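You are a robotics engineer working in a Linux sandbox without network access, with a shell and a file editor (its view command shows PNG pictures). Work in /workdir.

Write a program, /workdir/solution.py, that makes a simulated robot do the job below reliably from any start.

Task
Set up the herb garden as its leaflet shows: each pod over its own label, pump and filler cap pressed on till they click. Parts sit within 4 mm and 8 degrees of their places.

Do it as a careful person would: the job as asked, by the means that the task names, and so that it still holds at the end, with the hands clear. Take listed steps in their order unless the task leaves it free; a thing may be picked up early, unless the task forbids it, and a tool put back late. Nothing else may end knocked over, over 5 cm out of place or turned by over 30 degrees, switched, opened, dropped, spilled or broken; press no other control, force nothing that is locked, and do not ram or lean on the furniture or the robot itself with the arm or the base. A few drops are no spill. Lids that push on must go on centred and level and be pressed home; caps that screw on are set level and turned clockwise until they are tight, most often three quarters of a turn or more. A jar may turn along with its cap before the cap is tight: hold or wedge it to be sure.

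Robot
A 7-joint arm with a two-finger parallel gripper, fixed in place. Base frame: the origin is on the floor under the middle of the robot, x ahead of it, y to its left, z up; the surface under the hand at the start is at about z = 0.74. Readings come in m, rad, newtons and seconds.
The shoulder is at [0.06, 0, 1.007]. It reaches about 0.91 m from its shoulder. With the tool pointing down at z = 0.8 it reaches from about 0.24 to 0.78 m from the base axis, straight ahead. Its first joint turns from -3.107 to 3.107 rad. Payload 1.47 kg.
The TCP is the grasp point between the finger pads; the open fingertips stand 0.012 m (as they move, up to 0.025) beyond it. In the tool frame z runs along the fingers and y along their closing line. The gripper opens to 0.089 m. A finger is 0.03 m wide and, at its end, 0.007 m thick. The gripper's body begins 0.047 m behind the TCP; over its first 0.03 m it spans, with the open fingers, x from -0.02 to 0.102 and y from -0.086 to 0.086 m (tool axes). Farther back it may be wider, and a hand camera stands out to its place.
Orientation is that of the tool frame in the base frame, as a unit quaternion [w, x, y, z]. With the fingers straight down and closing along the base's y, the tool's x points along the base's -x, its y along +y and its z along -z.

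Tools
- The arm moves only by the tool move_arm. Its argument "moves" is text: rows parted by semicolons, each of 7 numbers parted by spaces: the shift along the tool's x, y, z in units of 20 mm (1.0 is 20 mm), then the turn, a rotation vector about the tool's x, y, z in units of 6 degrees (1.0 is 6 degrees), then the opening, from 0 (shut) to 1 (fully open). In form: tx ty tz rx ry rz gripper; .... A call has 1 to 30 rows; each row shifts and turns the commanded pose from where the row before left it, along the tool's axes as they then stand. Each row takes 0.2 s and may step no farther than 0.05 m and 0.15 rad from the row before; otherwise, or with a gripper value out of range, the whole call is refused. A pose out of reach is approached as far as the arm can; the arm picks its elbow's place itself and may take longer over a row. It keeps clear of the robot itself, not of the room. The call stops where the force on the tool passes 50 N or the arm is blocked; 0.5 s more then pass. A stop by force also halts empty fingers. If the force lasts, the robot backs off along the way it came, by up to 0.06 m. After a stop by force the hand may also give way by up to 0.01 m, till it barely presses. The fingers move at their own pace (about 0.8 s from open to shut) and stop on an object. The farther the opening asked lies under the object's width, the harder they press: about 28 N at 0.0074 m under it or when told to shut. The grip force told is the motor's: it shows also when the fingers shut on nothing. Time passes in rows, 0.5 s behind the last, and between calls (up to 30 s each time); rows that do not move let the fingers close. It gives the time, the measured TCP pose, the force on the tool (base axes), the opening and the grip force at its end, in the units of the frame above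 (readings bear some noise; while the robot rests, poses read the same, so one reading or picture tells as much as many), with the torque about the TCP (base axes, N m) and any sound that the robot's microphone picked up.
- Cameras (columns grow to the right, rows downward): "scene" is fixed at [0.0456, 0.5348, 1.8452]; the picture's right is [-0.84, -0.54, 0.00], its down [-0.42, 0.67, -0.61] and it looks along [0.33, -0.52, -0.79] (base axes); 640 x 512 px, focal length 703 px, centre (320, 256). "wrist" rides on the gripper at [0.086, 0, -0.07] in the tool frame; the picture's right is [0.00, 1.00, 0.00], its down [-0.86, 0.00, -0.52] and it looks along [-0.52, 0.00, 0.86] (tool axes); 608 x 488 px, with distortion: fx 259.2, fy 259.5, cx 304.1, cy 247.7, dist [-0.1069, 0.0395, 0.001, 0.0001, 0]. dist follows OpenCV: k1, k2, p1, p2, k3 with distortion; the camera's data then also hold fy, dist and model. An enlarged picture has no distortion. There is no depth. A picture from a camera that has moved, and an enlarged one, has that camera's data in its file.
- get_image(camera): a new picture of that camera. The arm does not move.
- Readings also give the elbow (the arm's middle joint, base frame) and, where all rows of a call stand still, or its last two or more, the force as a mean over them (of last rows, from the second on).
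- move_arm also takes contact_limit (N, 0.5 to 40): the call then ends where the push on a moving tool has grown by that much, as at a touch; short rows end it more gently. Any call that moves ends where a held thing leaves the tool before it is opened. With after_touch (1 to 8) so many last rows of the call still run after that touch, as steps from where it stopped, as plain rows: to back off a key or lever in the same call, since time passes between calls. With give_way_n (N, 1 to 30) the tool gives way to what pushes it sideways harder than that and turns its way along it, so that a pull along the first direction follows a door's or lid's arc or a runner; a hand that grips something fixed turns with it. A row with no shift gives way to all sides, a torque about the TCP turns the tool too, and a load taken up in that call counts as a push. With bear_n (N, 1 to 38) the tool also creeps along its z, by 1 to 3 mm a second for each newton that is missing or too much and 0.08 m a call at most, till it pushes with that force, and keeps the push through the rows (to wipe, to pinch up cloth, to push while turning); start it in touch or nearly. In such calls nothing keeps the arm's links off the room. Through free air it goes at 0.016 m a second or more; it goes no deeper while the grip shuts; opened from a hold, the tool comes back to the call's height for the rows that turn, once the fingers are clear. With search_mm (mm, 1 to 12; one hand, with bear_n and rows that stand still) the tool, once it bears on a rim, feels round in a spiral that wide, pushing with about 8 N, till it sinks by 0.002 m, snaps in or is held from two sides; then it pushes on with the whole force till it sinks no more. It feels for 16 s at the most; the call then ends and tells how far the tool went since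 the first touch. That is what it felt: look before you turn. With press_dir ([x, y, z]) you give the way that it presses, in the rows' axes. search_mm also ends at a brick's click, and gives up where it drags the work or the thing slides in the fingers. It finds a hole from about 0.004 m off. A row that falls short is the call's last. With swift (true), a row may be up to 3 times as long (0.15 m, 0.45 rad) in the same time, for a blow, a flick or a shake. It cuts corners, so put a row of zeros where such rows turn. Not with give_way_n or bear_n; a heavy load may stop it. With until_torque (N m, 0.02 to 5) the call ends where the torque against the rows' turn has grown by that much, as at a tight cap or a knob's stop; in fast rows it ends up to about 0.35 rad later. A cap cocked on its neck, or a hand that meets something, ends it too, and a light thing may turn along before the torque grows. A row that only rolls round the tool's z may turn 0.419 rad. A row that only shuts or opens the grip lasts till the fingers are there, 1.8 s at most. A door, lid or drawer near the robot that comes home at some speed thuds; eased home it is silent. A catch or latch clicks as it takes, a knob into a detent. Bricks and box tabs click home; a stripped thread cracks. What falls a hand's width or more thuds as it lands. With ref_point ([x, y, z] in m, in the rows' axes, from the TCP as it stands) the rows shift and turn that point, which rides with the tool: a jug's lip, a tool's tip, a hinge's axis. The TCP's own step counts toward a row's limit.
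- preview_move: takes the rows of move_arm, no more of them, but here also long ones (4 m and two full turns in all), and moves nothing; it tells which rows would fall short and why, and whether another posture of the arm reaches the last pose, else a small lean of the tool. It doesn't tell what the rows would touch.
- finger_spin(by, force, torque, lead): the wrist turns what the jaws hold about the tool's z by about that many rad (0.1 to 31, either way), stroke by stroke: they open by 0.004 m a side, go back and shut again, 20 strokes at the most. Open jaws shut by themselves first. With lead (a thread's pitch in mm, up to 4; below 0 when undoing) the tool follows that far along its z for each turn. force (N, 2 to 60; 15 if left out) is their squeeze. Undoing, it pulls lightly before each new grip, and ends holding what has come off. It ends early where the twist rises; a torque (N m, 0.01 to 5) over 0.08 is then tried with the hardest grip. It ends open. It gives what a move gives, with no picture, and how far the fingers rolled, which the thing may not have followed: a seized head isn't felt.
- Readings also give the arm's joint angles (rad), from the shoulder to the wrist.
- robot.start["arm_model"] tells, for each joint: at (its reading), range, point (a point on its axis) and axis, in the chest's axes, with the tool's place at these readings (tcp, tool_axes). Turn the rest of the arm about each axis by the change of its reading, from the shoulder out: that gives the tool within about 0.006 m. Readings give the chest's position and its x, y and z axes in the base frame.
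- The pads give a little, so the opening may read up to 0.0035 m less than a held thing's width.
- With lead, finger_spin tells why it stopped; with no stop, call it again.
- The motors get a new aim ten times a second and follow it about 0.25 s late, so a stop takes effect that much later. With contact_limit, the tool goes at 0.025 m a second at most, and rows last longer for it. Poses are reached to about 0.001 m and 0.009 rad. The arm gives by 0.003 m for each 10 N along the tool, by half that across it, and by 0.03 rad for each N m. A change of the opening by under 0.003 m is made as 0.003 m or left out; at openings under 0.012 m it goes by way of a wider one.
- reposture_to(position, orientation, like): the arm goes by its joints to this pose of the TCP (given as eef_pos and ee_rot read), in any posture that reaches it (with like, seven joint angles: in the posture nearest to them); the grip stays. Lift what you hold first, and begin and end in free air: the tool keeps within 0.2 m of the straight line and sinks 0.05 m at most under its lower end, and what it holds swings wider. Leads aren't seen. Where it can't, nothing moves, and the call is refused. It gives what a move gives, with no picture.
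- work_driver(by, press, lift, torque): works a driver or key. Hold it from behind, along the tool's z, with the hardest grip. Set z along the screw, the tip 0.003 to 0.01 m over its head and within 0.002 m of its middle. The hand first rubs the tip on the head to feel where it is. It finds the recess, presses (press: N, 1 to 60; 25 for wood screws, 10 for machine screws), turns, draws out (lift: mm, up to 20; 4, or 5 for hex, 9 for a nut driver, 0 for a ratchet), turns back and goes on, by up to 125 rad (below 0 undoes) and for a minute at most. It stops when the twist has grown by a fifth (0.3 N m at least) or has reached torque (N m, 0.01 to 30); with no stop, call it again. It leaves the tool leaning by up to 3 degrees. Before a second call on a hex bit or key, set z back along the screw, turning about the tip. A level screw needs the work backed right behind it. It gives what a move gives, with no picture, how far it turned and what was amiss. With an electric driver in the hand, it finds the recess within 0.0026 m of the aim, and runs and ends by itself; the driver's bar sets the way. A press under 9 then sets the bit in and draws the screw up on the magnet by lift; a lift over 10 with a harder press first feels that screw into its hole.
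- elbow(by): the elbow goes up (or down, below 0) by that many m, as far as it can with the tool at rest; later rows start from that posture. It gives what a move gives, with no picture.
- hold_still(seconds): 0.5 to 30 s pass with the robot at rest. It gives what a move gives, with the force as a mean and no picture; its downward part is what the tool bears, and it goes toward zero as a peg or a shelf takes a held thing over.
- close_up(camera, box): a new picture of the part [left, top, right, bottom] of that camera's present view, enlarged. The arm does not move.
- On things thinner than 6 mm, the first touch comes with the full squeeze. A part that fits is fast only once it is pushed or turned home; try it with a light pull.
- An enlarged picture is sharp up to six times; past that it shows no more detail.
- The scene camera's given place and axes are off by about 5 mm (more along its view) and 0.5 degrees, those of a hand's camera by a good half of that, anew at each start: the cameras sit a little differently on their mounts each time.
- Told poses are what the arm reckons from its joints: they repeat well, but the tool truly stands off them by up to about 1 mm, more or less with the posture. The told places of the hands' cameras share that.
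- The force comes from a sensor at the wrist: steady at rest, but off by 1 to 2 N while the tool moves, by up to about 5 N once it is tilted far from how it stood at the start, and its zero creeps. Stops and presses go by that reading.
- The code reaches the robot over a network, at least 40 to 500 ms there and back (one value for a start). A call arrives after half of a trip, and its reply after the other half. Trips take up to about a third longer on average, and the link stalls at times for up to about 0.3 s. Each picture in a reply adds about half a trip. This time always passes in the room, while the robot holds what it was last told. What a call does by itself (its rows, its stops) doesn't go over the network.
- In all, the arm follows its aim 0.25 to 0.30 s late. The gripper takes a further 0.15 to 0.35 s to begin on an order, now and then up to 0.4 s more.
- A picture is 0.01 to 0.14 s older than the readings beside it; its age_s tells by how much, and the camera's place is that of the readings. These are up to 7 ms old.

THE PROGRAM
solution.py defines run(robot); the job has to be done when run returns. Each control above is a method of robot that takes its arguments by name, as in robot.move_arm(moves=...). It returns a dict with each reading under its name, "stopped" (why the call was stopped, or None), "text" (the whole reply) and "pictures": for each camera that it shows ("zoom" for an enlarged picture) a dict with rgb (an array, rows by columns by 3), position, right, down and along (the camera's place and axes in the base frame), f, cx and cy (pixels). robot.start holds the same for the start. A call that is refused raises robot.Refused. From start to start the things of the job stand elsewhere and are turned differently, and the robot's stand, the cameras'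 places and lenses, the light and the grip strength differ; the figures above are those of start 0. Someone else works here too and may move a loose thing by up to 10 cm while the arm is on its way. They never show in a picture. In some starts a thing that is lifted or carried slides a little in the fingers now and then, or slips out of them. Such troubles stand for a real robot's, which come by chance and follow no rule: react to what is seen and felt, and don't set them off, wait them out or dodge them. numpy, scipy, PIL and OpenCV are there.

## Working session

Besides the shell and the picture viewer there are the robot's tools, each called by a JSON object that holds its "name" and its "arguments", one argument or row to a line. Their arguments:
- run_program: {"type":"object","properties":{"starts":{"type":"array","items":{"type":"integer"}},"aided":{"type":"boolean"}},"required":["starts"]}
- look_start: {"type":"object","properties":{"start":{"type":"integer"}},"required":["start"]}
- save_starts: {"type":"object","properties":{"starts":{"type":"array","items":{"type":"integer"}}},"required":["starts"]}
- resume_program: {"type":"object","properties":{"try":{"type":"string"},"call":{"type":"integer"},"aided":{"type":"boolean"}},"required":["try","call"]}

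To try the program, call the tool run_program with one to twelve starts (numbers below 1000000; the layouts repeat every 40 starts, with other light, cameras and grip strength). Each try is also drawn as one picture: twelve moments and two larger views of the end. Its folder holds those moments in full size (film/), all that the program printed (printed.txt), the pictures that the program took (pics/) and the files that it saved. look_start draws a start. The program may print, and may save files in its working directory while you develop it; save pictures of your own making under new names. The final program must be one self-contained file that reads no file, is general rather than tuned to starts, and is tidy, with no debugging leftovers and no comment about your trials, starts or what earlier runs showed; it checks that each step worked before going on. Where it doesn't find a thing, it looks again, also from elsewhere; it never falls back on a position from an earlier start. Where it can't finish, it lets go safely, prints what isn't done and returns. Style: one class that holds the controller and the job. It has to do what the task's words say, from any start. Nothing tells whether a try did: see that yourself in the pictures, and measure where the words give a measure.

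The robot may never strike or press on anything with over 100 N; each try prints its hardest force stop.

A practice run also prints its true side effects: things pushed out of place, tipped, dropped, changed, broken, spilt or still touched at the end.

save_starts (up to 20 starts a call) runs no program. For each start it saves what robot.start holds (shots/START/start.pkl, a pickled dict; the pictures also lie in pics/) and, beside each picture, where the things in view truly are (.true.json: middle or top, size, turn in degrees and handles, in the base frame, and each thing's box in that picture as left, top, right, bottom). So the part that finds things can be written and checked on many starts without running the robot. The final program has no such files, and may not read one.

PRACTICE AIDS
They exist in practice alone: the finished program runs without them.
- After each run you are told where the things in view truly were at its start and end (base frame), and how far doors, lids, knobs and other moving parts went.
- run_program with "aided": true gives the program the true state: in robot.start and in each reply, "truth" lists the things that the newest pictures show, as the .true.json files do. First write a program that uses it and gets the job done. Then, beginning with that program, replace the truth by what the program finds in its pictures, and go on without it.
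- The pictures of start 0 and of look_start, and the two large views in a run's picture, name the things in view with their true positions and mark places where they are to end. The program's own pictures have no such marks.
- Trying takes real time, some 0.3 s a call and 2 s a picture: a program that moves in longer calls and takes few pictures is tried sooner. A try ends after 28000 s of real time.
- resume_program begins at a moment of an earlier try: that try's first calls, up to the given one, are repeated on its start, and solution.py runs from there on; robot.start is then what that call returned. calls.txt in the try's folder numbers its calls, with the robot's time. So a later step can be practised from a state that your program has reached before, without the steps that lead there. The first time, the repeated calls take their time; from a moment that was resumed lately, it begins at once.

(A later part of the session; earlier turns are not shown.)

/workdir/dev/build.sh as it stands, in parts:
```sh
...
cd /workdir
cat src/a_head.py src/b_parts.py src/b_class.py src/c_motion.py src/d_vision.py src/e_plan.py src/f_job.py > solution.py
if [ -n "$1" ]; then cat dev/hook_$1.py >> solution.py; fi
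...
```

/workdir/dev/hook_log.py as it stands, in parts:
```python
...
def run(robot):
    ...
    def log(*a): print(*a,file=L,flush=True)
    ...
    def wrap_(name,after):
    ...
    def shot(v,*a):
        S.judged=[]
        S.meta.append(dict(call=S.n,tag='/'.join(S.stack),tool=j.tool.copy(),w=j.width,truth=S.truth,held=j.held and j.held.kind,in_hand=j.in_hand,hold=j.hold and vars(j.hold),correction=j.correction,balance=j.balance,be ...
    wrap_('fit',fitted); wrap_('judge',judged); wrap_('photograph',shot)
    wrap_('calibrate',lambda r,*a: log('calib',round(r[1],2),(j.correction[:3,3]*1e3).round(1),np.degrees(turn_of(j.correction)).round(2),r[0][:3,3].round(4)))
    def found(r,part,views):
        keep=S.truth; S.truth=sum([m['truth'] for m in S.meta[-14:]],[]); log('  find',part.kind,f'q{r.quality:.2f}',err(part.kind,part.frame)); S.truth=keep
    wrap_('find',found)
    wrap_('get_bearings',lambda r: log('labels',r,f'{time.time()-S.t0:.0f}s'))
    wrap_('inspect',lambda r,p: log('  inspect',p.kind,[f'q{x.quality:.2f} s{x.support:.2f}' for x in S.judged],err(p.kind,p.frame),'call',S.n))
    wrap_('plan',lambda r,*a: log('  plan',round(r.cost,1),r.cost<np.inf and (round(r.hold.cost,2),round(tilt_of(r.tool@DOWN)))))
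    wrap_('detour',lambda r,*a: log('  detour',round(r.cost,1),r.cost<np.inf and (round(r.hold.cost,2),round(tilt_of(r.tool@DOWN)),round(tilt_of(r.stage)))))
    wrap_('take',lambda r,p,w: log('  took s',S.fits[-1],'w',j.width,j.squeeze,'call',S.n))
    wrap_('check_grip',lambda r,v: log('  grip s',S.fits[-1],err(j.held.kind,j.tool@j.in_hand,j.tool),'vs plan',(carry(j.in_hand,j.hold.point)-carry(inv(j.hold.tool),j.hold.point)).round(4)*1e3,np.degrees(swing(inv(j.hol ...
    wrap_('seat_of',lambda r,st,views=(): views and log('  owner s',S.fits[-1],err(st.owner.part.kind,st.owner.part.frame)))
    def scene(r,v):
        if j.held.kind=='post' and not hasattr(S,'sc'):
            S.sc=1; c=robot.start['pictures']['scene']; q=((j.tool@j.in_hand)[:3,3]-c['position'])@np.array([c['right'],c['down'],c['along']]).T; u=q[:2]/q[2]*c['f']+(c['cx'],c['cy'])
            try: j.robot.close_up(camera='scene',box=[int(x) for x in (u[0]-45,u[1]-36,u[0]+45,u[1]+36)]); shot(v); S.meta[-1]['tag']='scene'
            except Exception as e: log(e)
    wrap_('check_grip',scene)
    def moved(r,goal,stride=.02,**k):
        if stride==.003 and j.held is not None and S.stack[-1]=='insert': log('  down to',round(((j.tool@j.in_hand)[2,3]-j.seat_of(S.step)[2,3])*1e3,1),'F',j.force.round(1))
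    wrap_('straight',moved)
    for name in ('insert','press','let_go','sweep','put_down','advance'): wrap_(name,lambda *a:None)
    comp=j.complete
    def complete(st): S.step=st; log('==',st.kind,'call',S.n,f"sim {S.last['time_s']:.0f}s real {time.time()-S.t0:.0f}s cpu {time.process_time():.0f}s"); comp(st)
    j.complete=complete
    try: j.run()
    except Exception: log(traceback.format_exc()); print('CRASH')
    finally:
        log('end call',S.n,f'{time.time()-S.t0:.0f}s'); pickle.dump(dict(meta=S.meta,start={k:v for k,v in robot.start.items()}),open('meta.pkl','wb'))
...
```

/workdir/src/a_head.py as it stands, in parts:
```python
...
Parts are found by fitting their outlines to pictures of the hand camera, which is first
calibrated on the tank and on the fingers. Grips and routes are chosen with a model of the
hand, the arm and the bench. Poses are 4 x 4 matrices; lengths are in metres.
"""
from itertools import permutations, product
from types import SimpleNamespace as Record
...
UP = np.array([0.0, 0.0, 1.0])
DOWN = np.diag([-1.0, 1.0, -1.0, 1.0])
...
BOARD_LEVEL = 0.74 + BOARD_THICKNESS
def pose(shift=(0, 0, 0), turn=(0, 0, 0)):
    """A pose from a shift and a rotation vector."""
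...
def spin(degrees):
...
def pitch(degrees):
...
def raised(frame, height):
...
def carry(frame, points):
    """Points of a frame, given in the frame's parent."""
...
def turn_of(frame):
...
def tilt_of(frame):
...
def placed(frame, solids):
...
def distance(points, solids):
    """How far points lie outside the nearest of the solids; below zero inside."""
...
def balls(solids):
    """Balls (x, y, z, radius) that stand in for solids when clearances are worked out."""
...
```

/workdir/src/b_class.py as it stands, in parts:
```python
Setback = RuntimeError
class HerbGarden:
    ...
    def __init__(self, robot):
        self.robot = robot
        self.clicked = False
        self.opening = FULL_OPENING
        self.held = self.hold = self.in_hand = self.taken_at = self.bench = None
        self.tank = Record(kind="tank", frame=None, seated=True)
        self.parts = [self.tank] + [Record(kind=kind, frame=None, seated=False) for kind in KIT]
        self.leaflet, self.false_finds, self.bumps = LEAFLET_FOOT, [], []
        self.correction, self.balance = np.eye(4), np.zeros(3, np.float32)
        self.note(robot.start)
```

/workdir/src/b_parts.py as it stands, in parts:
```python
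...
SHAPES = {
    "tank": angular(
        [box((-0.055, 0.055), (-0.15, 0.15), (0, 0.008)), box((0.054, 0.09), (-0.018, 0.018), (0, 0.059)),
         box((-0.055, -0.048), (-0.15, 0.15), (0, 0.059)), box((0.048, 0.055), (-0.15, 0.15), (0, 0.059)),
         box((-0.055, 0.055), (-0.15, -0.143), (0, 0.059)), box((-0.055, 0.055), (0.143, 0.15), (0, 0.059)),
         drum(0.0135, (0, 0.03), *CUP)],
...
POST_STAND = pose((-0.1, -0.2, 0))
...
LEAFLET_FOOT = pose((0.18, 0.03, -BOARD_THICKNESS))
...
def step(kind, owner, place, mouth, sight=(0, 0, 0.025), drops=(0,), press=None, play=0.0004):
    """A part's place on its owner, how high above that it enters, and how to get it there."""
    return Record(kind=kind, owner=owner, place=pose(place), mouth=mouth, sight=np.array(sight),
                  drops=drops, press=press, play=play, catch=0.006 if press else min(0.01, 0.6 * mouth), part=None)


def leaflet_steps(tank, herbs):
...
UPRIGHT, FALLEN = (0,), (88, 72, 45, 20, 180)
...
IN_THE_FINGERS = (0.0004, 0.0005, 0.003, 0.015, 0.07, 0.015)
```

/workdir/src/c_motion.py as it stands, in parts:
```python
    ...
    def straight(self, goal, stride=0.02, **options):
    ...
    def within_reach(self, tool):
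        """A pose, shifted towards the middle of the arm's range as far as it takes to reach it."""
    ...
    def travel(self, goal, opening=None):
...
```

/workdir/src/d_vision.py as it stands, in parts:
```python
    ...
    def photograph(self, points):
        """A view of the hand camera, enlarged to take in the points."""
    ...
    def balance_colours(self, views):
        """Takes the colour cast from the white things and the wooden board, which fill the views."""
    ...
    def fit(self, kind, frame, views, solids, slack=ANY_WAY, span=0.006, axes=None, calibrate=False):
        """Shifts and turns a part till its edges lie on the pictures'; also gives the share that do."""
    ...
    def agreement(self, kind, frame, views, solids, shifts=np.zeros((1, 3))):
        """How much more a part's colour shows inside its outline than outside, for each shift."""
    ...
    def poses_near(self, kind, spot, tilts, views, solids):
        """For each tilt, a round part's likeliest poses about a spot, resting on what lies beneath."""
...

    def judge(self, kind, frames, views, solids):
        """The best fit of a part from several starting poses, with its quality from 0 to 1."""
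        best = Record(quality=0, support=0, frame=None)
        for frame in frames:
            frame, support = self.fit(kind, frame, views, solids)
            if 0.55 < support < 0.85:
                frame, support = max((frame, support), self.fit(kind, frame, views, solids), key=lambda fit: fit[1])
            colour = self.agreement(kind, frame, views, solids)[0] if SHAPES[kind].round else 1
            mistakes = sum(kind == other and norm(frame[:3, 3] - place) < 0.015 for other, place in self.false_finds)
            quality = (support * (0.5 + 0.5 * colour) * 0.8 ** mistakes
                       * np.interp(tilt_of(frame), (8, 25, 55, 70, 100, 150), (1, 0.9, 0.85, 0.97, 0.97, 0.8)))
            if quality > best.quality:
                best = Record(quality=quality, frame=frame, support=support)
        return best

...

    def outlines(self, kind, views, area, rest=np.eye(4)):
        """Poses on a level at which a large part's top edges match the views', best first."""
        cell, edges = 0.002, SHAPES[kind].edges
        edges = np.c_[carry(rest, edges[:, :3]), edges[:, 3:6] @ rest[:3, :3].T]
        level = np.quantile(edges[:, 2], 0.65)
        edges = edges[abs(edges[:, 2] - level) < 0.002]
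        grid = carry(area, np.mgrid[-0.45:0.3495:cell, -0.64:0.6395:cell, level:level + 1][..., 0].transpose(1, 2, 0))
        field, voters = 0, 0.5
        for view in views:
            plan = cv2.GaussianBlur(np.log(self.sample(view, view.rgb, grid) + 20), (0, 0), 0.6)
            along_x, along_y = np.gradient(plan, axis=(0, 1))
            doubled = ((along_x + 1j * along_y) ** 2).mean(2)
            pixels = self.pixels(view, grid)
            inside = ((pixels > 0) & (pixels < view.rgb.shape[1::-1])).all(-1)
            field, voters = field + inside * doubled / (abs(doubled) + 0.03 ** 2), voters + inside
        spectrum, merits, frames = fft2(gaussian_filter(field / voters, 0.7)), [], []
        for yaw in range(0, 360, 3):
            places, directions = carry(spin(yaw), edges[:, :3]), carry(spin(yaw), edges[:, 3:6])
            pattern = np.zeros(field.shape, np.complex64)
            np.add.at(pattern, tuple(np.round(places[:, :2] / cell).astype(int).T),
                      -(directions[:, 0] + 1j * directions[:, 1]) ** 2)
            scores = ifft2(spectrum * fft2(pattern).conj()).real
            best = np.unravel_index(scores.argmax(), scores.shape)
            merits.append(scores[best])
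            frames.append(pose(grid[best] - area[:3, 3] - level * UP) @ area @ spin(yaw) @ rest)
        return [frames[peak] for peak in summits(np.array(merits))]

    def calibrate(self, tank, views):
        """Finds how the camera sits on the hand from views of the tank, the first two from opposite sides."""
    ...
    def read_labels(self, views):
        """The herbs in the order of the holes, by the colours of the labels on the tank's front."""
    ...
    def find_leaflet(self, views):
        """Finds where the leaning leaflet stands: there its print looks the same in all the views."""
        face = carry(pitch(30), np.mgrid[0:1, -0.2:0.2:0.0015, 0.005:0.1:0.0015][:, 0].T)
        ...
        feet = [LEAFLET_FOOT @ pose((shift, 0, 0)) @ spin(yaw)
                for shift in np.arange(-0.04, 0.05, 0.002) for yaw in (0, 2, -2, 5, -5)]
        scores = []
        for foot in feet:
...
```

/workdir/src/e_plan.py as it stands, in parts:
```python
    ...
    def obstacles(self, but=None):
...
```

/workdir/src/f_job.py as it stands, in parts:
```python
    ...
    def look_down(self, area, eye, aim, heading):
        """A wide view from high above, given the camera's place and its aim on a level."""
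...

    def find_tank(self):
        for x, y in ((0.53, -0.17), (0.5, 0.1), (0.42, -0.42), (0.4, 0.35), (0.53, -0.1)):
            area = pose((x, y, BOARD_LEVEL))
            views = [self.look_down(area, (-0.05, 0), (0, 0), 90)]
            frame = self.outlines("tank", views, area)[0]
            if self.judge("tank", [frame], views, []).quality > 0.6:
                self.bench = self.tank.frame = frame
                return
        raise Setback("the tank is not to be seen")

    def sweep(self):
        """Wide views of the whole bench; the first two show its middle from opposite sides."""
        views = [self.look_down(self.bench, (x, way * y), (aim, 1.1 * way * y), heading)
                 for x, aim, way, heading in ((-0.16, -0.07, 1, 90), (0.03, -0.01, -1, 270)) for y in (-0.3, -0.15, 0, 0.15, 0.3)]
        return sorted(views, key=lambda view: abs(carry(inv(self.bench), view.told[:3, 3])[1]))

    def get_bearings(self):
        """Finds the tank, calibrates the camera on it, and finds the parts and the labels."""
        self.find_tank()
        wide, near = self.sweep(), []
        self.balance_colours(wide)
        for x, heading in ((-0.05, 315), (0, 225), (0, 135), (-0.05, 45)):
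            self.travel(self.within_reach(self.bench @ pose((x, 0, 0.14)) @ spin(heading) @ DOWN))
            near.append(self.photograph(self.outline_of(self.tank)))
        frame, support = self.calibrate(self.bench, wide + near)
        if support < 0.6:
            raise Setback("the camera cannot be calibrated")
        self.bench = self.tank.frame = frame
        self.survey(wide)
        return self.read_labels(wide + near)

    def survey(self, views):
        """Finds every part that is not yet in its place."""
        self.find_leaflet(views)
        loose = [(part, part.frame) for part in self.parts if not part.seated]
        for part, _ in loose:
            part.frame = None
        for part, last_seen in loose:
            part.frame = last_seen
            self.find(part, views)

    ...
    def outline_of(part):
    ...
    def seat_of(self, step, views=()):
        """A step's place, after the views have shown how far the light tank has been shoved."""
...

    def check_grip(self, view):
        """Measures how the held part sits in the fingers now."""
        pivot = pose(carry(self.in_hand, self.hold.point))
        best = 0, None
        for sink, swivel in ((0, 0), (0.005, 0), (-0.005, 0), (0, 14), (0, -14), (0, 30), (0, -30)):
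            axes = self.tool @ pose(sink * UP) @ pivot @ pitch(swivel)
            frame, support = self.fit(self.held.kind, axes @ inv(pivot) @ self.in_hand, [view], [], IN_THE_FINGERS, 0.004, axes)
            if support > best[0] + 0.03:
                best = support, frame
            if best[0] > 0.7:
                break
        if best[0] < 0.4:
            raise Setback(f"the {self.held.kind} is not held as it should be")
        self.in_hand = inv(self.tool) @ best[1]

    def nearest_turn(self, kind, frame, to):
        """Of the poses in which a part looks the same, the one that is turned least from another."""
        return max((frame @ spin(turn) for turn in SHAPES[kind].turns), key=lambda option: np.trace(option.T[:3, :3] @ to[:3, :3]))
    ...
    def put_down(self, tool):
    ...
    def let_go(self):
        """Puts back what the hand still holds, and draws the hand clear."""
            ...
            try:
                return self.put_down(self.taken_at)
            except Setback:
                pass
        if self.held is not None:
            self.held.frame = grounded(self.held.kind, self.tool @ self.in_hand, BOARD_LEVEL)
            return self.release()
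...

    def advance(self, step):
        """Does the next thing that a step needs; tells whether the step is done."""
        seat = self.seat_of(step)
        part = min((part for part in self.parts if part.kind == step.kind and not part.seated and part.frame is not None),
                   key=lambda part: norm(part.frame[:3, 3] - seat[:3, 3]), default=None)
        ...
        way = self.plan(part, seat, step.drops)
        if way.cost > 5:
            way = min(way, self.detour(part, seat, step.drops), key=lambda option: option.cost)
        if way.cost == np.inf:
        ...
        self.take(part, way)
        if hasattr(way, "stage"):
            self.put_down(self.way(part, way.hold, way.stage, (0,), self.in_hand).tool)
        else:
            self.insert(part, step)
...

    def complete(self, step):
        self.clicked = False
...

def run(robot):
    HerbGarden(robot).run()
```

View /tmp/m.png

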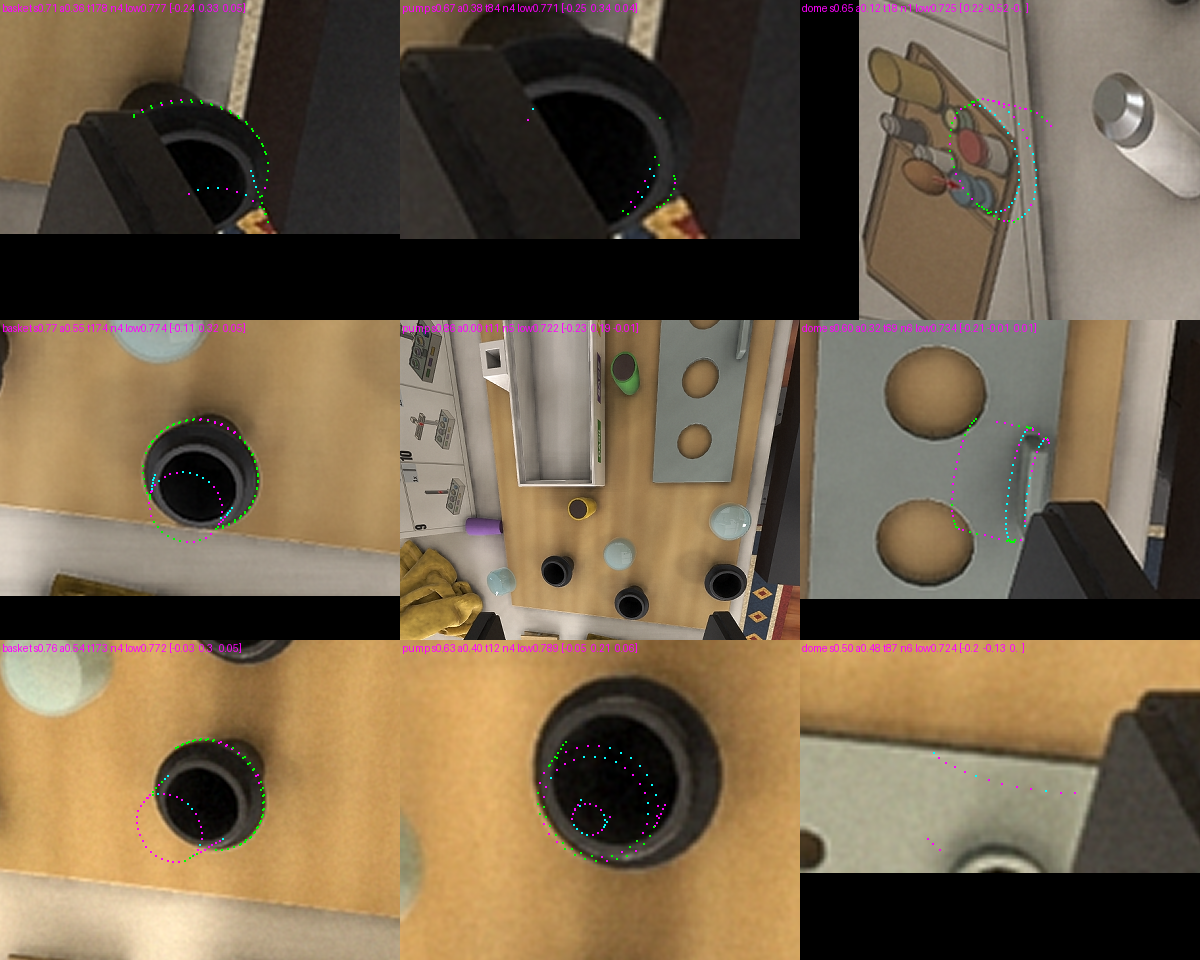

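```bash
cd /workdir; python3 - <<'E'
import re
def sub(p,a,b):
    s=open(p).read(); assert s.count(a)==1,(p,a,s.count(a)); open(p,'w').write(s.replace(a,b))
p='src/d_vision.py'
s=open(p).read()
a=s.index('    def judge('); b=s.index('    def outlines(')
s=s[:a]+'''    def plausibility(self, kind, frame, solids):
        """How well a round part could be resting in a pose: not askew, afloat or inside something."""
        if self.step is not None and norm((frame - self.seat_of(self.step))[:2, 3]) < 0.012:
            return 1.0
        body = balls(placed(frame, SHAPES[kind].solids))
        gap = (distance(body[:, :3], solids) - body[:, 3]).min()
        return (np.interp(gap, (-0.016, -0.007, 0.006, 0.025), (0.4, 1, 1, 0.7))
                * np.interp(tilt_of(frame), (8, 25, 55, 70, 100, 150), (1, 0.9, 0.85, 0.97, 0.97, 0.8)))

    def judge(self, kind, frames, views, solids):
        """The best fit of a part from several starting poses, with its quality from 0 to 1."""
        best = Record(quality=0, support=0, frame=None)
        for frame in frames:
            frame, support = self.fit(kind, frame, views, solids)
            if 0.55 < support < 0.85:
                frame, support = max((frame, support), self.fit(kind, frame, views, solids),
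                                     key=lambda fit: fit[1])
            quality = support * 0.8 ** sum(kind == other and norm(frame[:3, 3] - place) < 0.015
                                           for other, place in self.false_finds)
            if SHAPES[kind].round:
                quality *= (1 + self.agreement(kind, frame, views, solids)[0]) / 2
                quality *= self.plausibility(kind, frame, solids)
            if quality > best.quality:
                best = Record(quality=quality, frame=frame, support=support)
        return best

    def candidates(self, part, views, solids):
        """Lists of poses that a part may be in, the likeliest and the quickest to try first."""
        kind = part.kind
        if part.frame is not None:
            yield [part.frame]
        if kind == "post":
            yield [self.bench @ POST_STAND]
        if SHAPES[kind].round:
            spots = self.spots(kind, views, self.bench)
            spots = spots[distance(spots, solids) > -0.002]
            for tilts, first, last in ((UPRIGHT, 0, 12), (FALLEN, 0, 4), (UPRIGHT, 12, 40), (FALLEN, 4, 12)):
                for spot in spots[first:last]:
                    yield self.poses_near(kind, spot, tilts, views, solids)
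        else:
            rest = pitch(90) @ pose((-0.009, 0, 0)) if kind == "post" else np.eye(4)
            for height in (0, 0.03, 0.06):
                yield self.outlines(kind, views, raised(self.bench, height), rest)[:4]
        if self.step is not None and kind == self.step.kind:
            yield [self.seat_of(self.step)]

    def find(self, part, views):
        """Finds a part in the views, among the things that are not known to be something else."""
        solids, best = self.obstacles(part), Record(quality=0.33, support=0, frame=None)
        for frames in self.candidates(part, views, solids):
            best = max(best, self.judge(part.kind, frames, views, solids), key=lambda found: found.quality)
            if best.quality > (0.45 if part.kind == "post" else 0.6):
                break
        part.frame = best.frame
        return best

'''+s[b:]
open(p,'w').write(s)
sub(p,"for yaw in (0, 2, -2, 5, -5)]","for yaw in np.arange(-6, 7, 1.5)]")

p='src/b_class.py'
sub(p,"self.held = self.hold = self.in_hand = self.taken_at = self.bench = None","self.held = self.hold = self.in_hand = self.taken_at = self.bench = self.step = None\n        self.spacings = cycle((0.15, 0.19, 0.12, 0.17))")
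sub('src/a_head.py',"from itertools import permutations, product","from itertools import cycle, permutations, product")
sub('src/a_head.py',"from itertools","from contextlib import suppress\nfrom itertools")
sub('src/a_head.py',"calibrated on the tank and on the fingers.","calibrated on the tank.")

p='src/f_job.py'
s=open(p).read()
a=s.index('    def find_tank('); b=s.index('    def survey(')
s=s[:a]+'''    def find_tank(self):
        for x, y in ((0.53, -0.17), (0.5, 0.1), (0.42, -0.42), (0.4, 0.35), (0.53, -0.1)):
            area = pose((x, y, BOARD_LEVEL))
            views = [self.look_down(area, (-0.05, 0), (0, 0), 90)]
            frame = self.outlines("tank", views, area)[0]
            if self.judge("tank", [frame], views, []).quality > 0.6:
                self.bench = self.tank.frame = frame
                return
        raise Setback("the tank is not to be seen")

    def sweep(self):
        """Wide views of the bench, spaced anew each time; the first two show its middle."""
        views, offsets = [], next(self.spacings) * np.arange(-2, 3)
        for x, aim, way, heading in ((-0.16, -0.07, 1, 90), (0.03, -0.01, -1, 270)):
            for y in way * offsets:
                with suppress(Setback):
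                    views.append(self.look_down(self.bench, (x, y), (aim, 1.1 * y), heading))
        if len(views) < 4:
            raise Setback("the bench cannot be looked over")
        return sorted(views, key=lambda view: abs(carry(inv(self.bench), view.told[:3, 3])[1]))

    def get_bearings(self):
        """Finds the tank, calibrates the camera on it, and finds the parts and the labels."""
        self.correction = np.eye(4)
        self.find_tank()
        wide, near = self.sweep(), []
        self.balance_colours(wide)
        for x, heading in ((-0.05, 315), (0, 225), (0, 135), (-0.05, 45)):
            with suppress(Setback):
                self.travel(self.within_reach(self.bench @ pose((x, 0, 0.14)) @ spin(heading) @ DOWN))
                near.append(self.photograph(self.outline_of(self.tank)))
        frame, support = self.calibrate(self.bench, wide + near)
        if support < 0.6:
            raise Setback("the camera cannot be calibrated")
        self.bench = self.tank.frame = frame
        self.survey(wide)
        self.steps = leaflet_steps(Record(part=self.tank), self.read_labels(wide + near))
        return True

'''+s[b:]
a=s.index('    def check_grip('); b=s.index('    def nearest_turn(')
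s=s[:a]+'''    def check_grip(self, view):
        """Measures how the held part sits in the fingers now; it may have sunk or swivelled."""
        pivot, best = pose(carry(self.in_hand, self.hold.point)), (0, None)
        for span, sink, swivel in ((0.0015, 0, 0), (0.004, 0, 0), (0.003, 0.003, 0), (0.004, 0.007, 0),
                                   (0.004, -0.004, 0), *((0.004, 0, angle) for angle in (14, -14, 30, -30))):
            axes = self.tool @ pose(sink * UP) @ pivot @ pitch(swivel)
            frame, support = self.fit(self.held.kind, axes @ inv(pivot) @ self.in_hand, [view], [],
                                      IN_THE_FINGERS, span, axes)
            if support > best[0] + 0.03:
                best = support, frame
            if best[0] > 0.88:
                break
        if best[0] < 0.4:
            raise Setback(f"the {self.held.kind} is not held as it should be")
        self.in_hand = inv(self.tool) @ best[1]

'''+s[b:]
s=s.replace('''        if way.cost > 5:
''','''        if way.cost > 5 + 3 * step.detours:
''').replace('''        if hasattr(way, "stage"):
''','''        if hasattr(way, "stage"):
            step.detours += 1
''')
a=s.index('    def complete('); b=s.index('def run(robot)')
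s=s[:a]+'''    def persist(self, action, attempts):
        """Repeats an action till it tells that it is done; after a setback, looks round first."""
        trouble = None
        for _ in range(attempts):
            try:
                if trouble:
                    self.let_go()
                if trouble and self.step:
                    self.survey(self.sweep())
                trouble = None
                if action():
                    return
            except (Setback, self.robot.Refused) as error:
                trouble = error
                print(f"Looking again: {trouble}.")
        raise Setback(trouble or "a part does not stay in its place")

    def run(self):
        try:
            self.persist(self.get_bearings, 4)
            for self.step in self.steps:
                self.clicked = False
                self.persist(self.advance, 16)
            print("The herb garden is set up.")
        except Setback as trouble:
            left = [part.kind for part in self.parts if not part.seated]
            print(f"Stopped: {trouble}. Not in place: {', '.join(left)}.")
            self.let_go()
        self.straight(self.within_reach(raised(self.tool, 0.05)))


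'''+s[b:]
s=s.replace('''    def advance(self, step):
        """Does the next thing that a step needs; tells whether the step is done."""
        seat = self.seat_of(step)
''','''    def advance(self):
        """Does the next thing that the present step needs; tells whether the step is done."""
        step, seat = self.step, self.seat_of(self.step)
''')
s=s.replace('''            try:
                return self.put_down(self.taken_at)
            except Setback:
                pass
''','''            with suppress(Setback):
                return self.put_down(self.taken_at)
''')
open(p,'w').write(s)
sub('src/b_parts.py',"part=None)","part=None, detours=0)")
sub('src/b_class.py',"self.leaflet, self.false_finds, self.bumps = LEAFLET_FOOT, [], []","self.leaflet, self.steps, self.false_finds, self.bumps = LEAFLET_FOOT, [], [], []")

p='dev/hook_log.py'
s=open(p).read()
a=s.index('    def scene(r,v):'); b=s.index('    def moved(')
s=s[:a]+s[b:]
s=s.replace("j.seat_of(S.step)","j.seat_of(j.step)")
s=s.replace("    wrap_('straight',moved)","""        if stride==.003 and r and S.stack[-1]=='take': log('  approach stop',((inv(j.tool)@goal)[:3,3]*1e3).round(1),'F',j.force.round(1),'call',S.n)
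    wrap_('straight',moved)""")
a=s.index('    comp=j.complete'); b=s.index('    try: j.run()')
s=s[:a]+'''    pers=j.persist
    def persist(act,n):
        if j.step: log('==',j.step.kind,'call',S.n,f"sim {S.last['time_s']:.0f}s real {time.time()-S.t0:.0f}s cpu {time.process_time():.0f}s")
        pers(act,n)
    j.persist=persist
'''+s[b:]
s=s.replace("log('labels',r,","log('labels',[x.kind for x in j.steps[6:9]],")
s=s.replace("wrap_('get_bearings'","wrap_('find_leaflet',lambda r,v: log('  leaflet',j.leaflet[:3,3].round(3),np.degrees(turn_of(j.leaflet)[2]).round(1),'views',len(v)))\n    wrap_('get_bearings'")
s=s.replace("bench=j.bench,","bench=j.bench,leaflet=j.leaflet,")
open(p,'w').write(s)
E
dev/build.sh log; (timeout 500 python3 dev/det.py basket,pump,dome 017_start1 & timeout 500 python3 dev/det.py basket,pump,dome 017_start13 017_start3; wait)
```

```text
1273 solution.py
017_start13 22s xbasket s0.69 q0.37 xpump s0.56 q0.36 xdome s0.00 q0.33
017_start1 basil[1mm t0/0 s0.80 q0.60] dill[1mm t0/0 s0.68 q0.47] basket[1mm t74/75 s0.92 q0.54] 92s xbasket s0.00 q0.33 xpump s0.60 q0.38 xdome s0.00 q0.33
017_start3 22s xbasket s0.76 q0.34 xpump s0.63 q0.43 xdome s0.00 q0.33
```

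```bash
cd /workdir; mkdir -p /tmp/snap; (nice -n 19 python3 dev/det.py , 0 1 2 3 4 5 6 7 8 9 10 11 12 13 14 15 16 17 18 19 > /tmp/det_old.txt 2>&1 &) ; sleep 3
```

```text
(no output)
```

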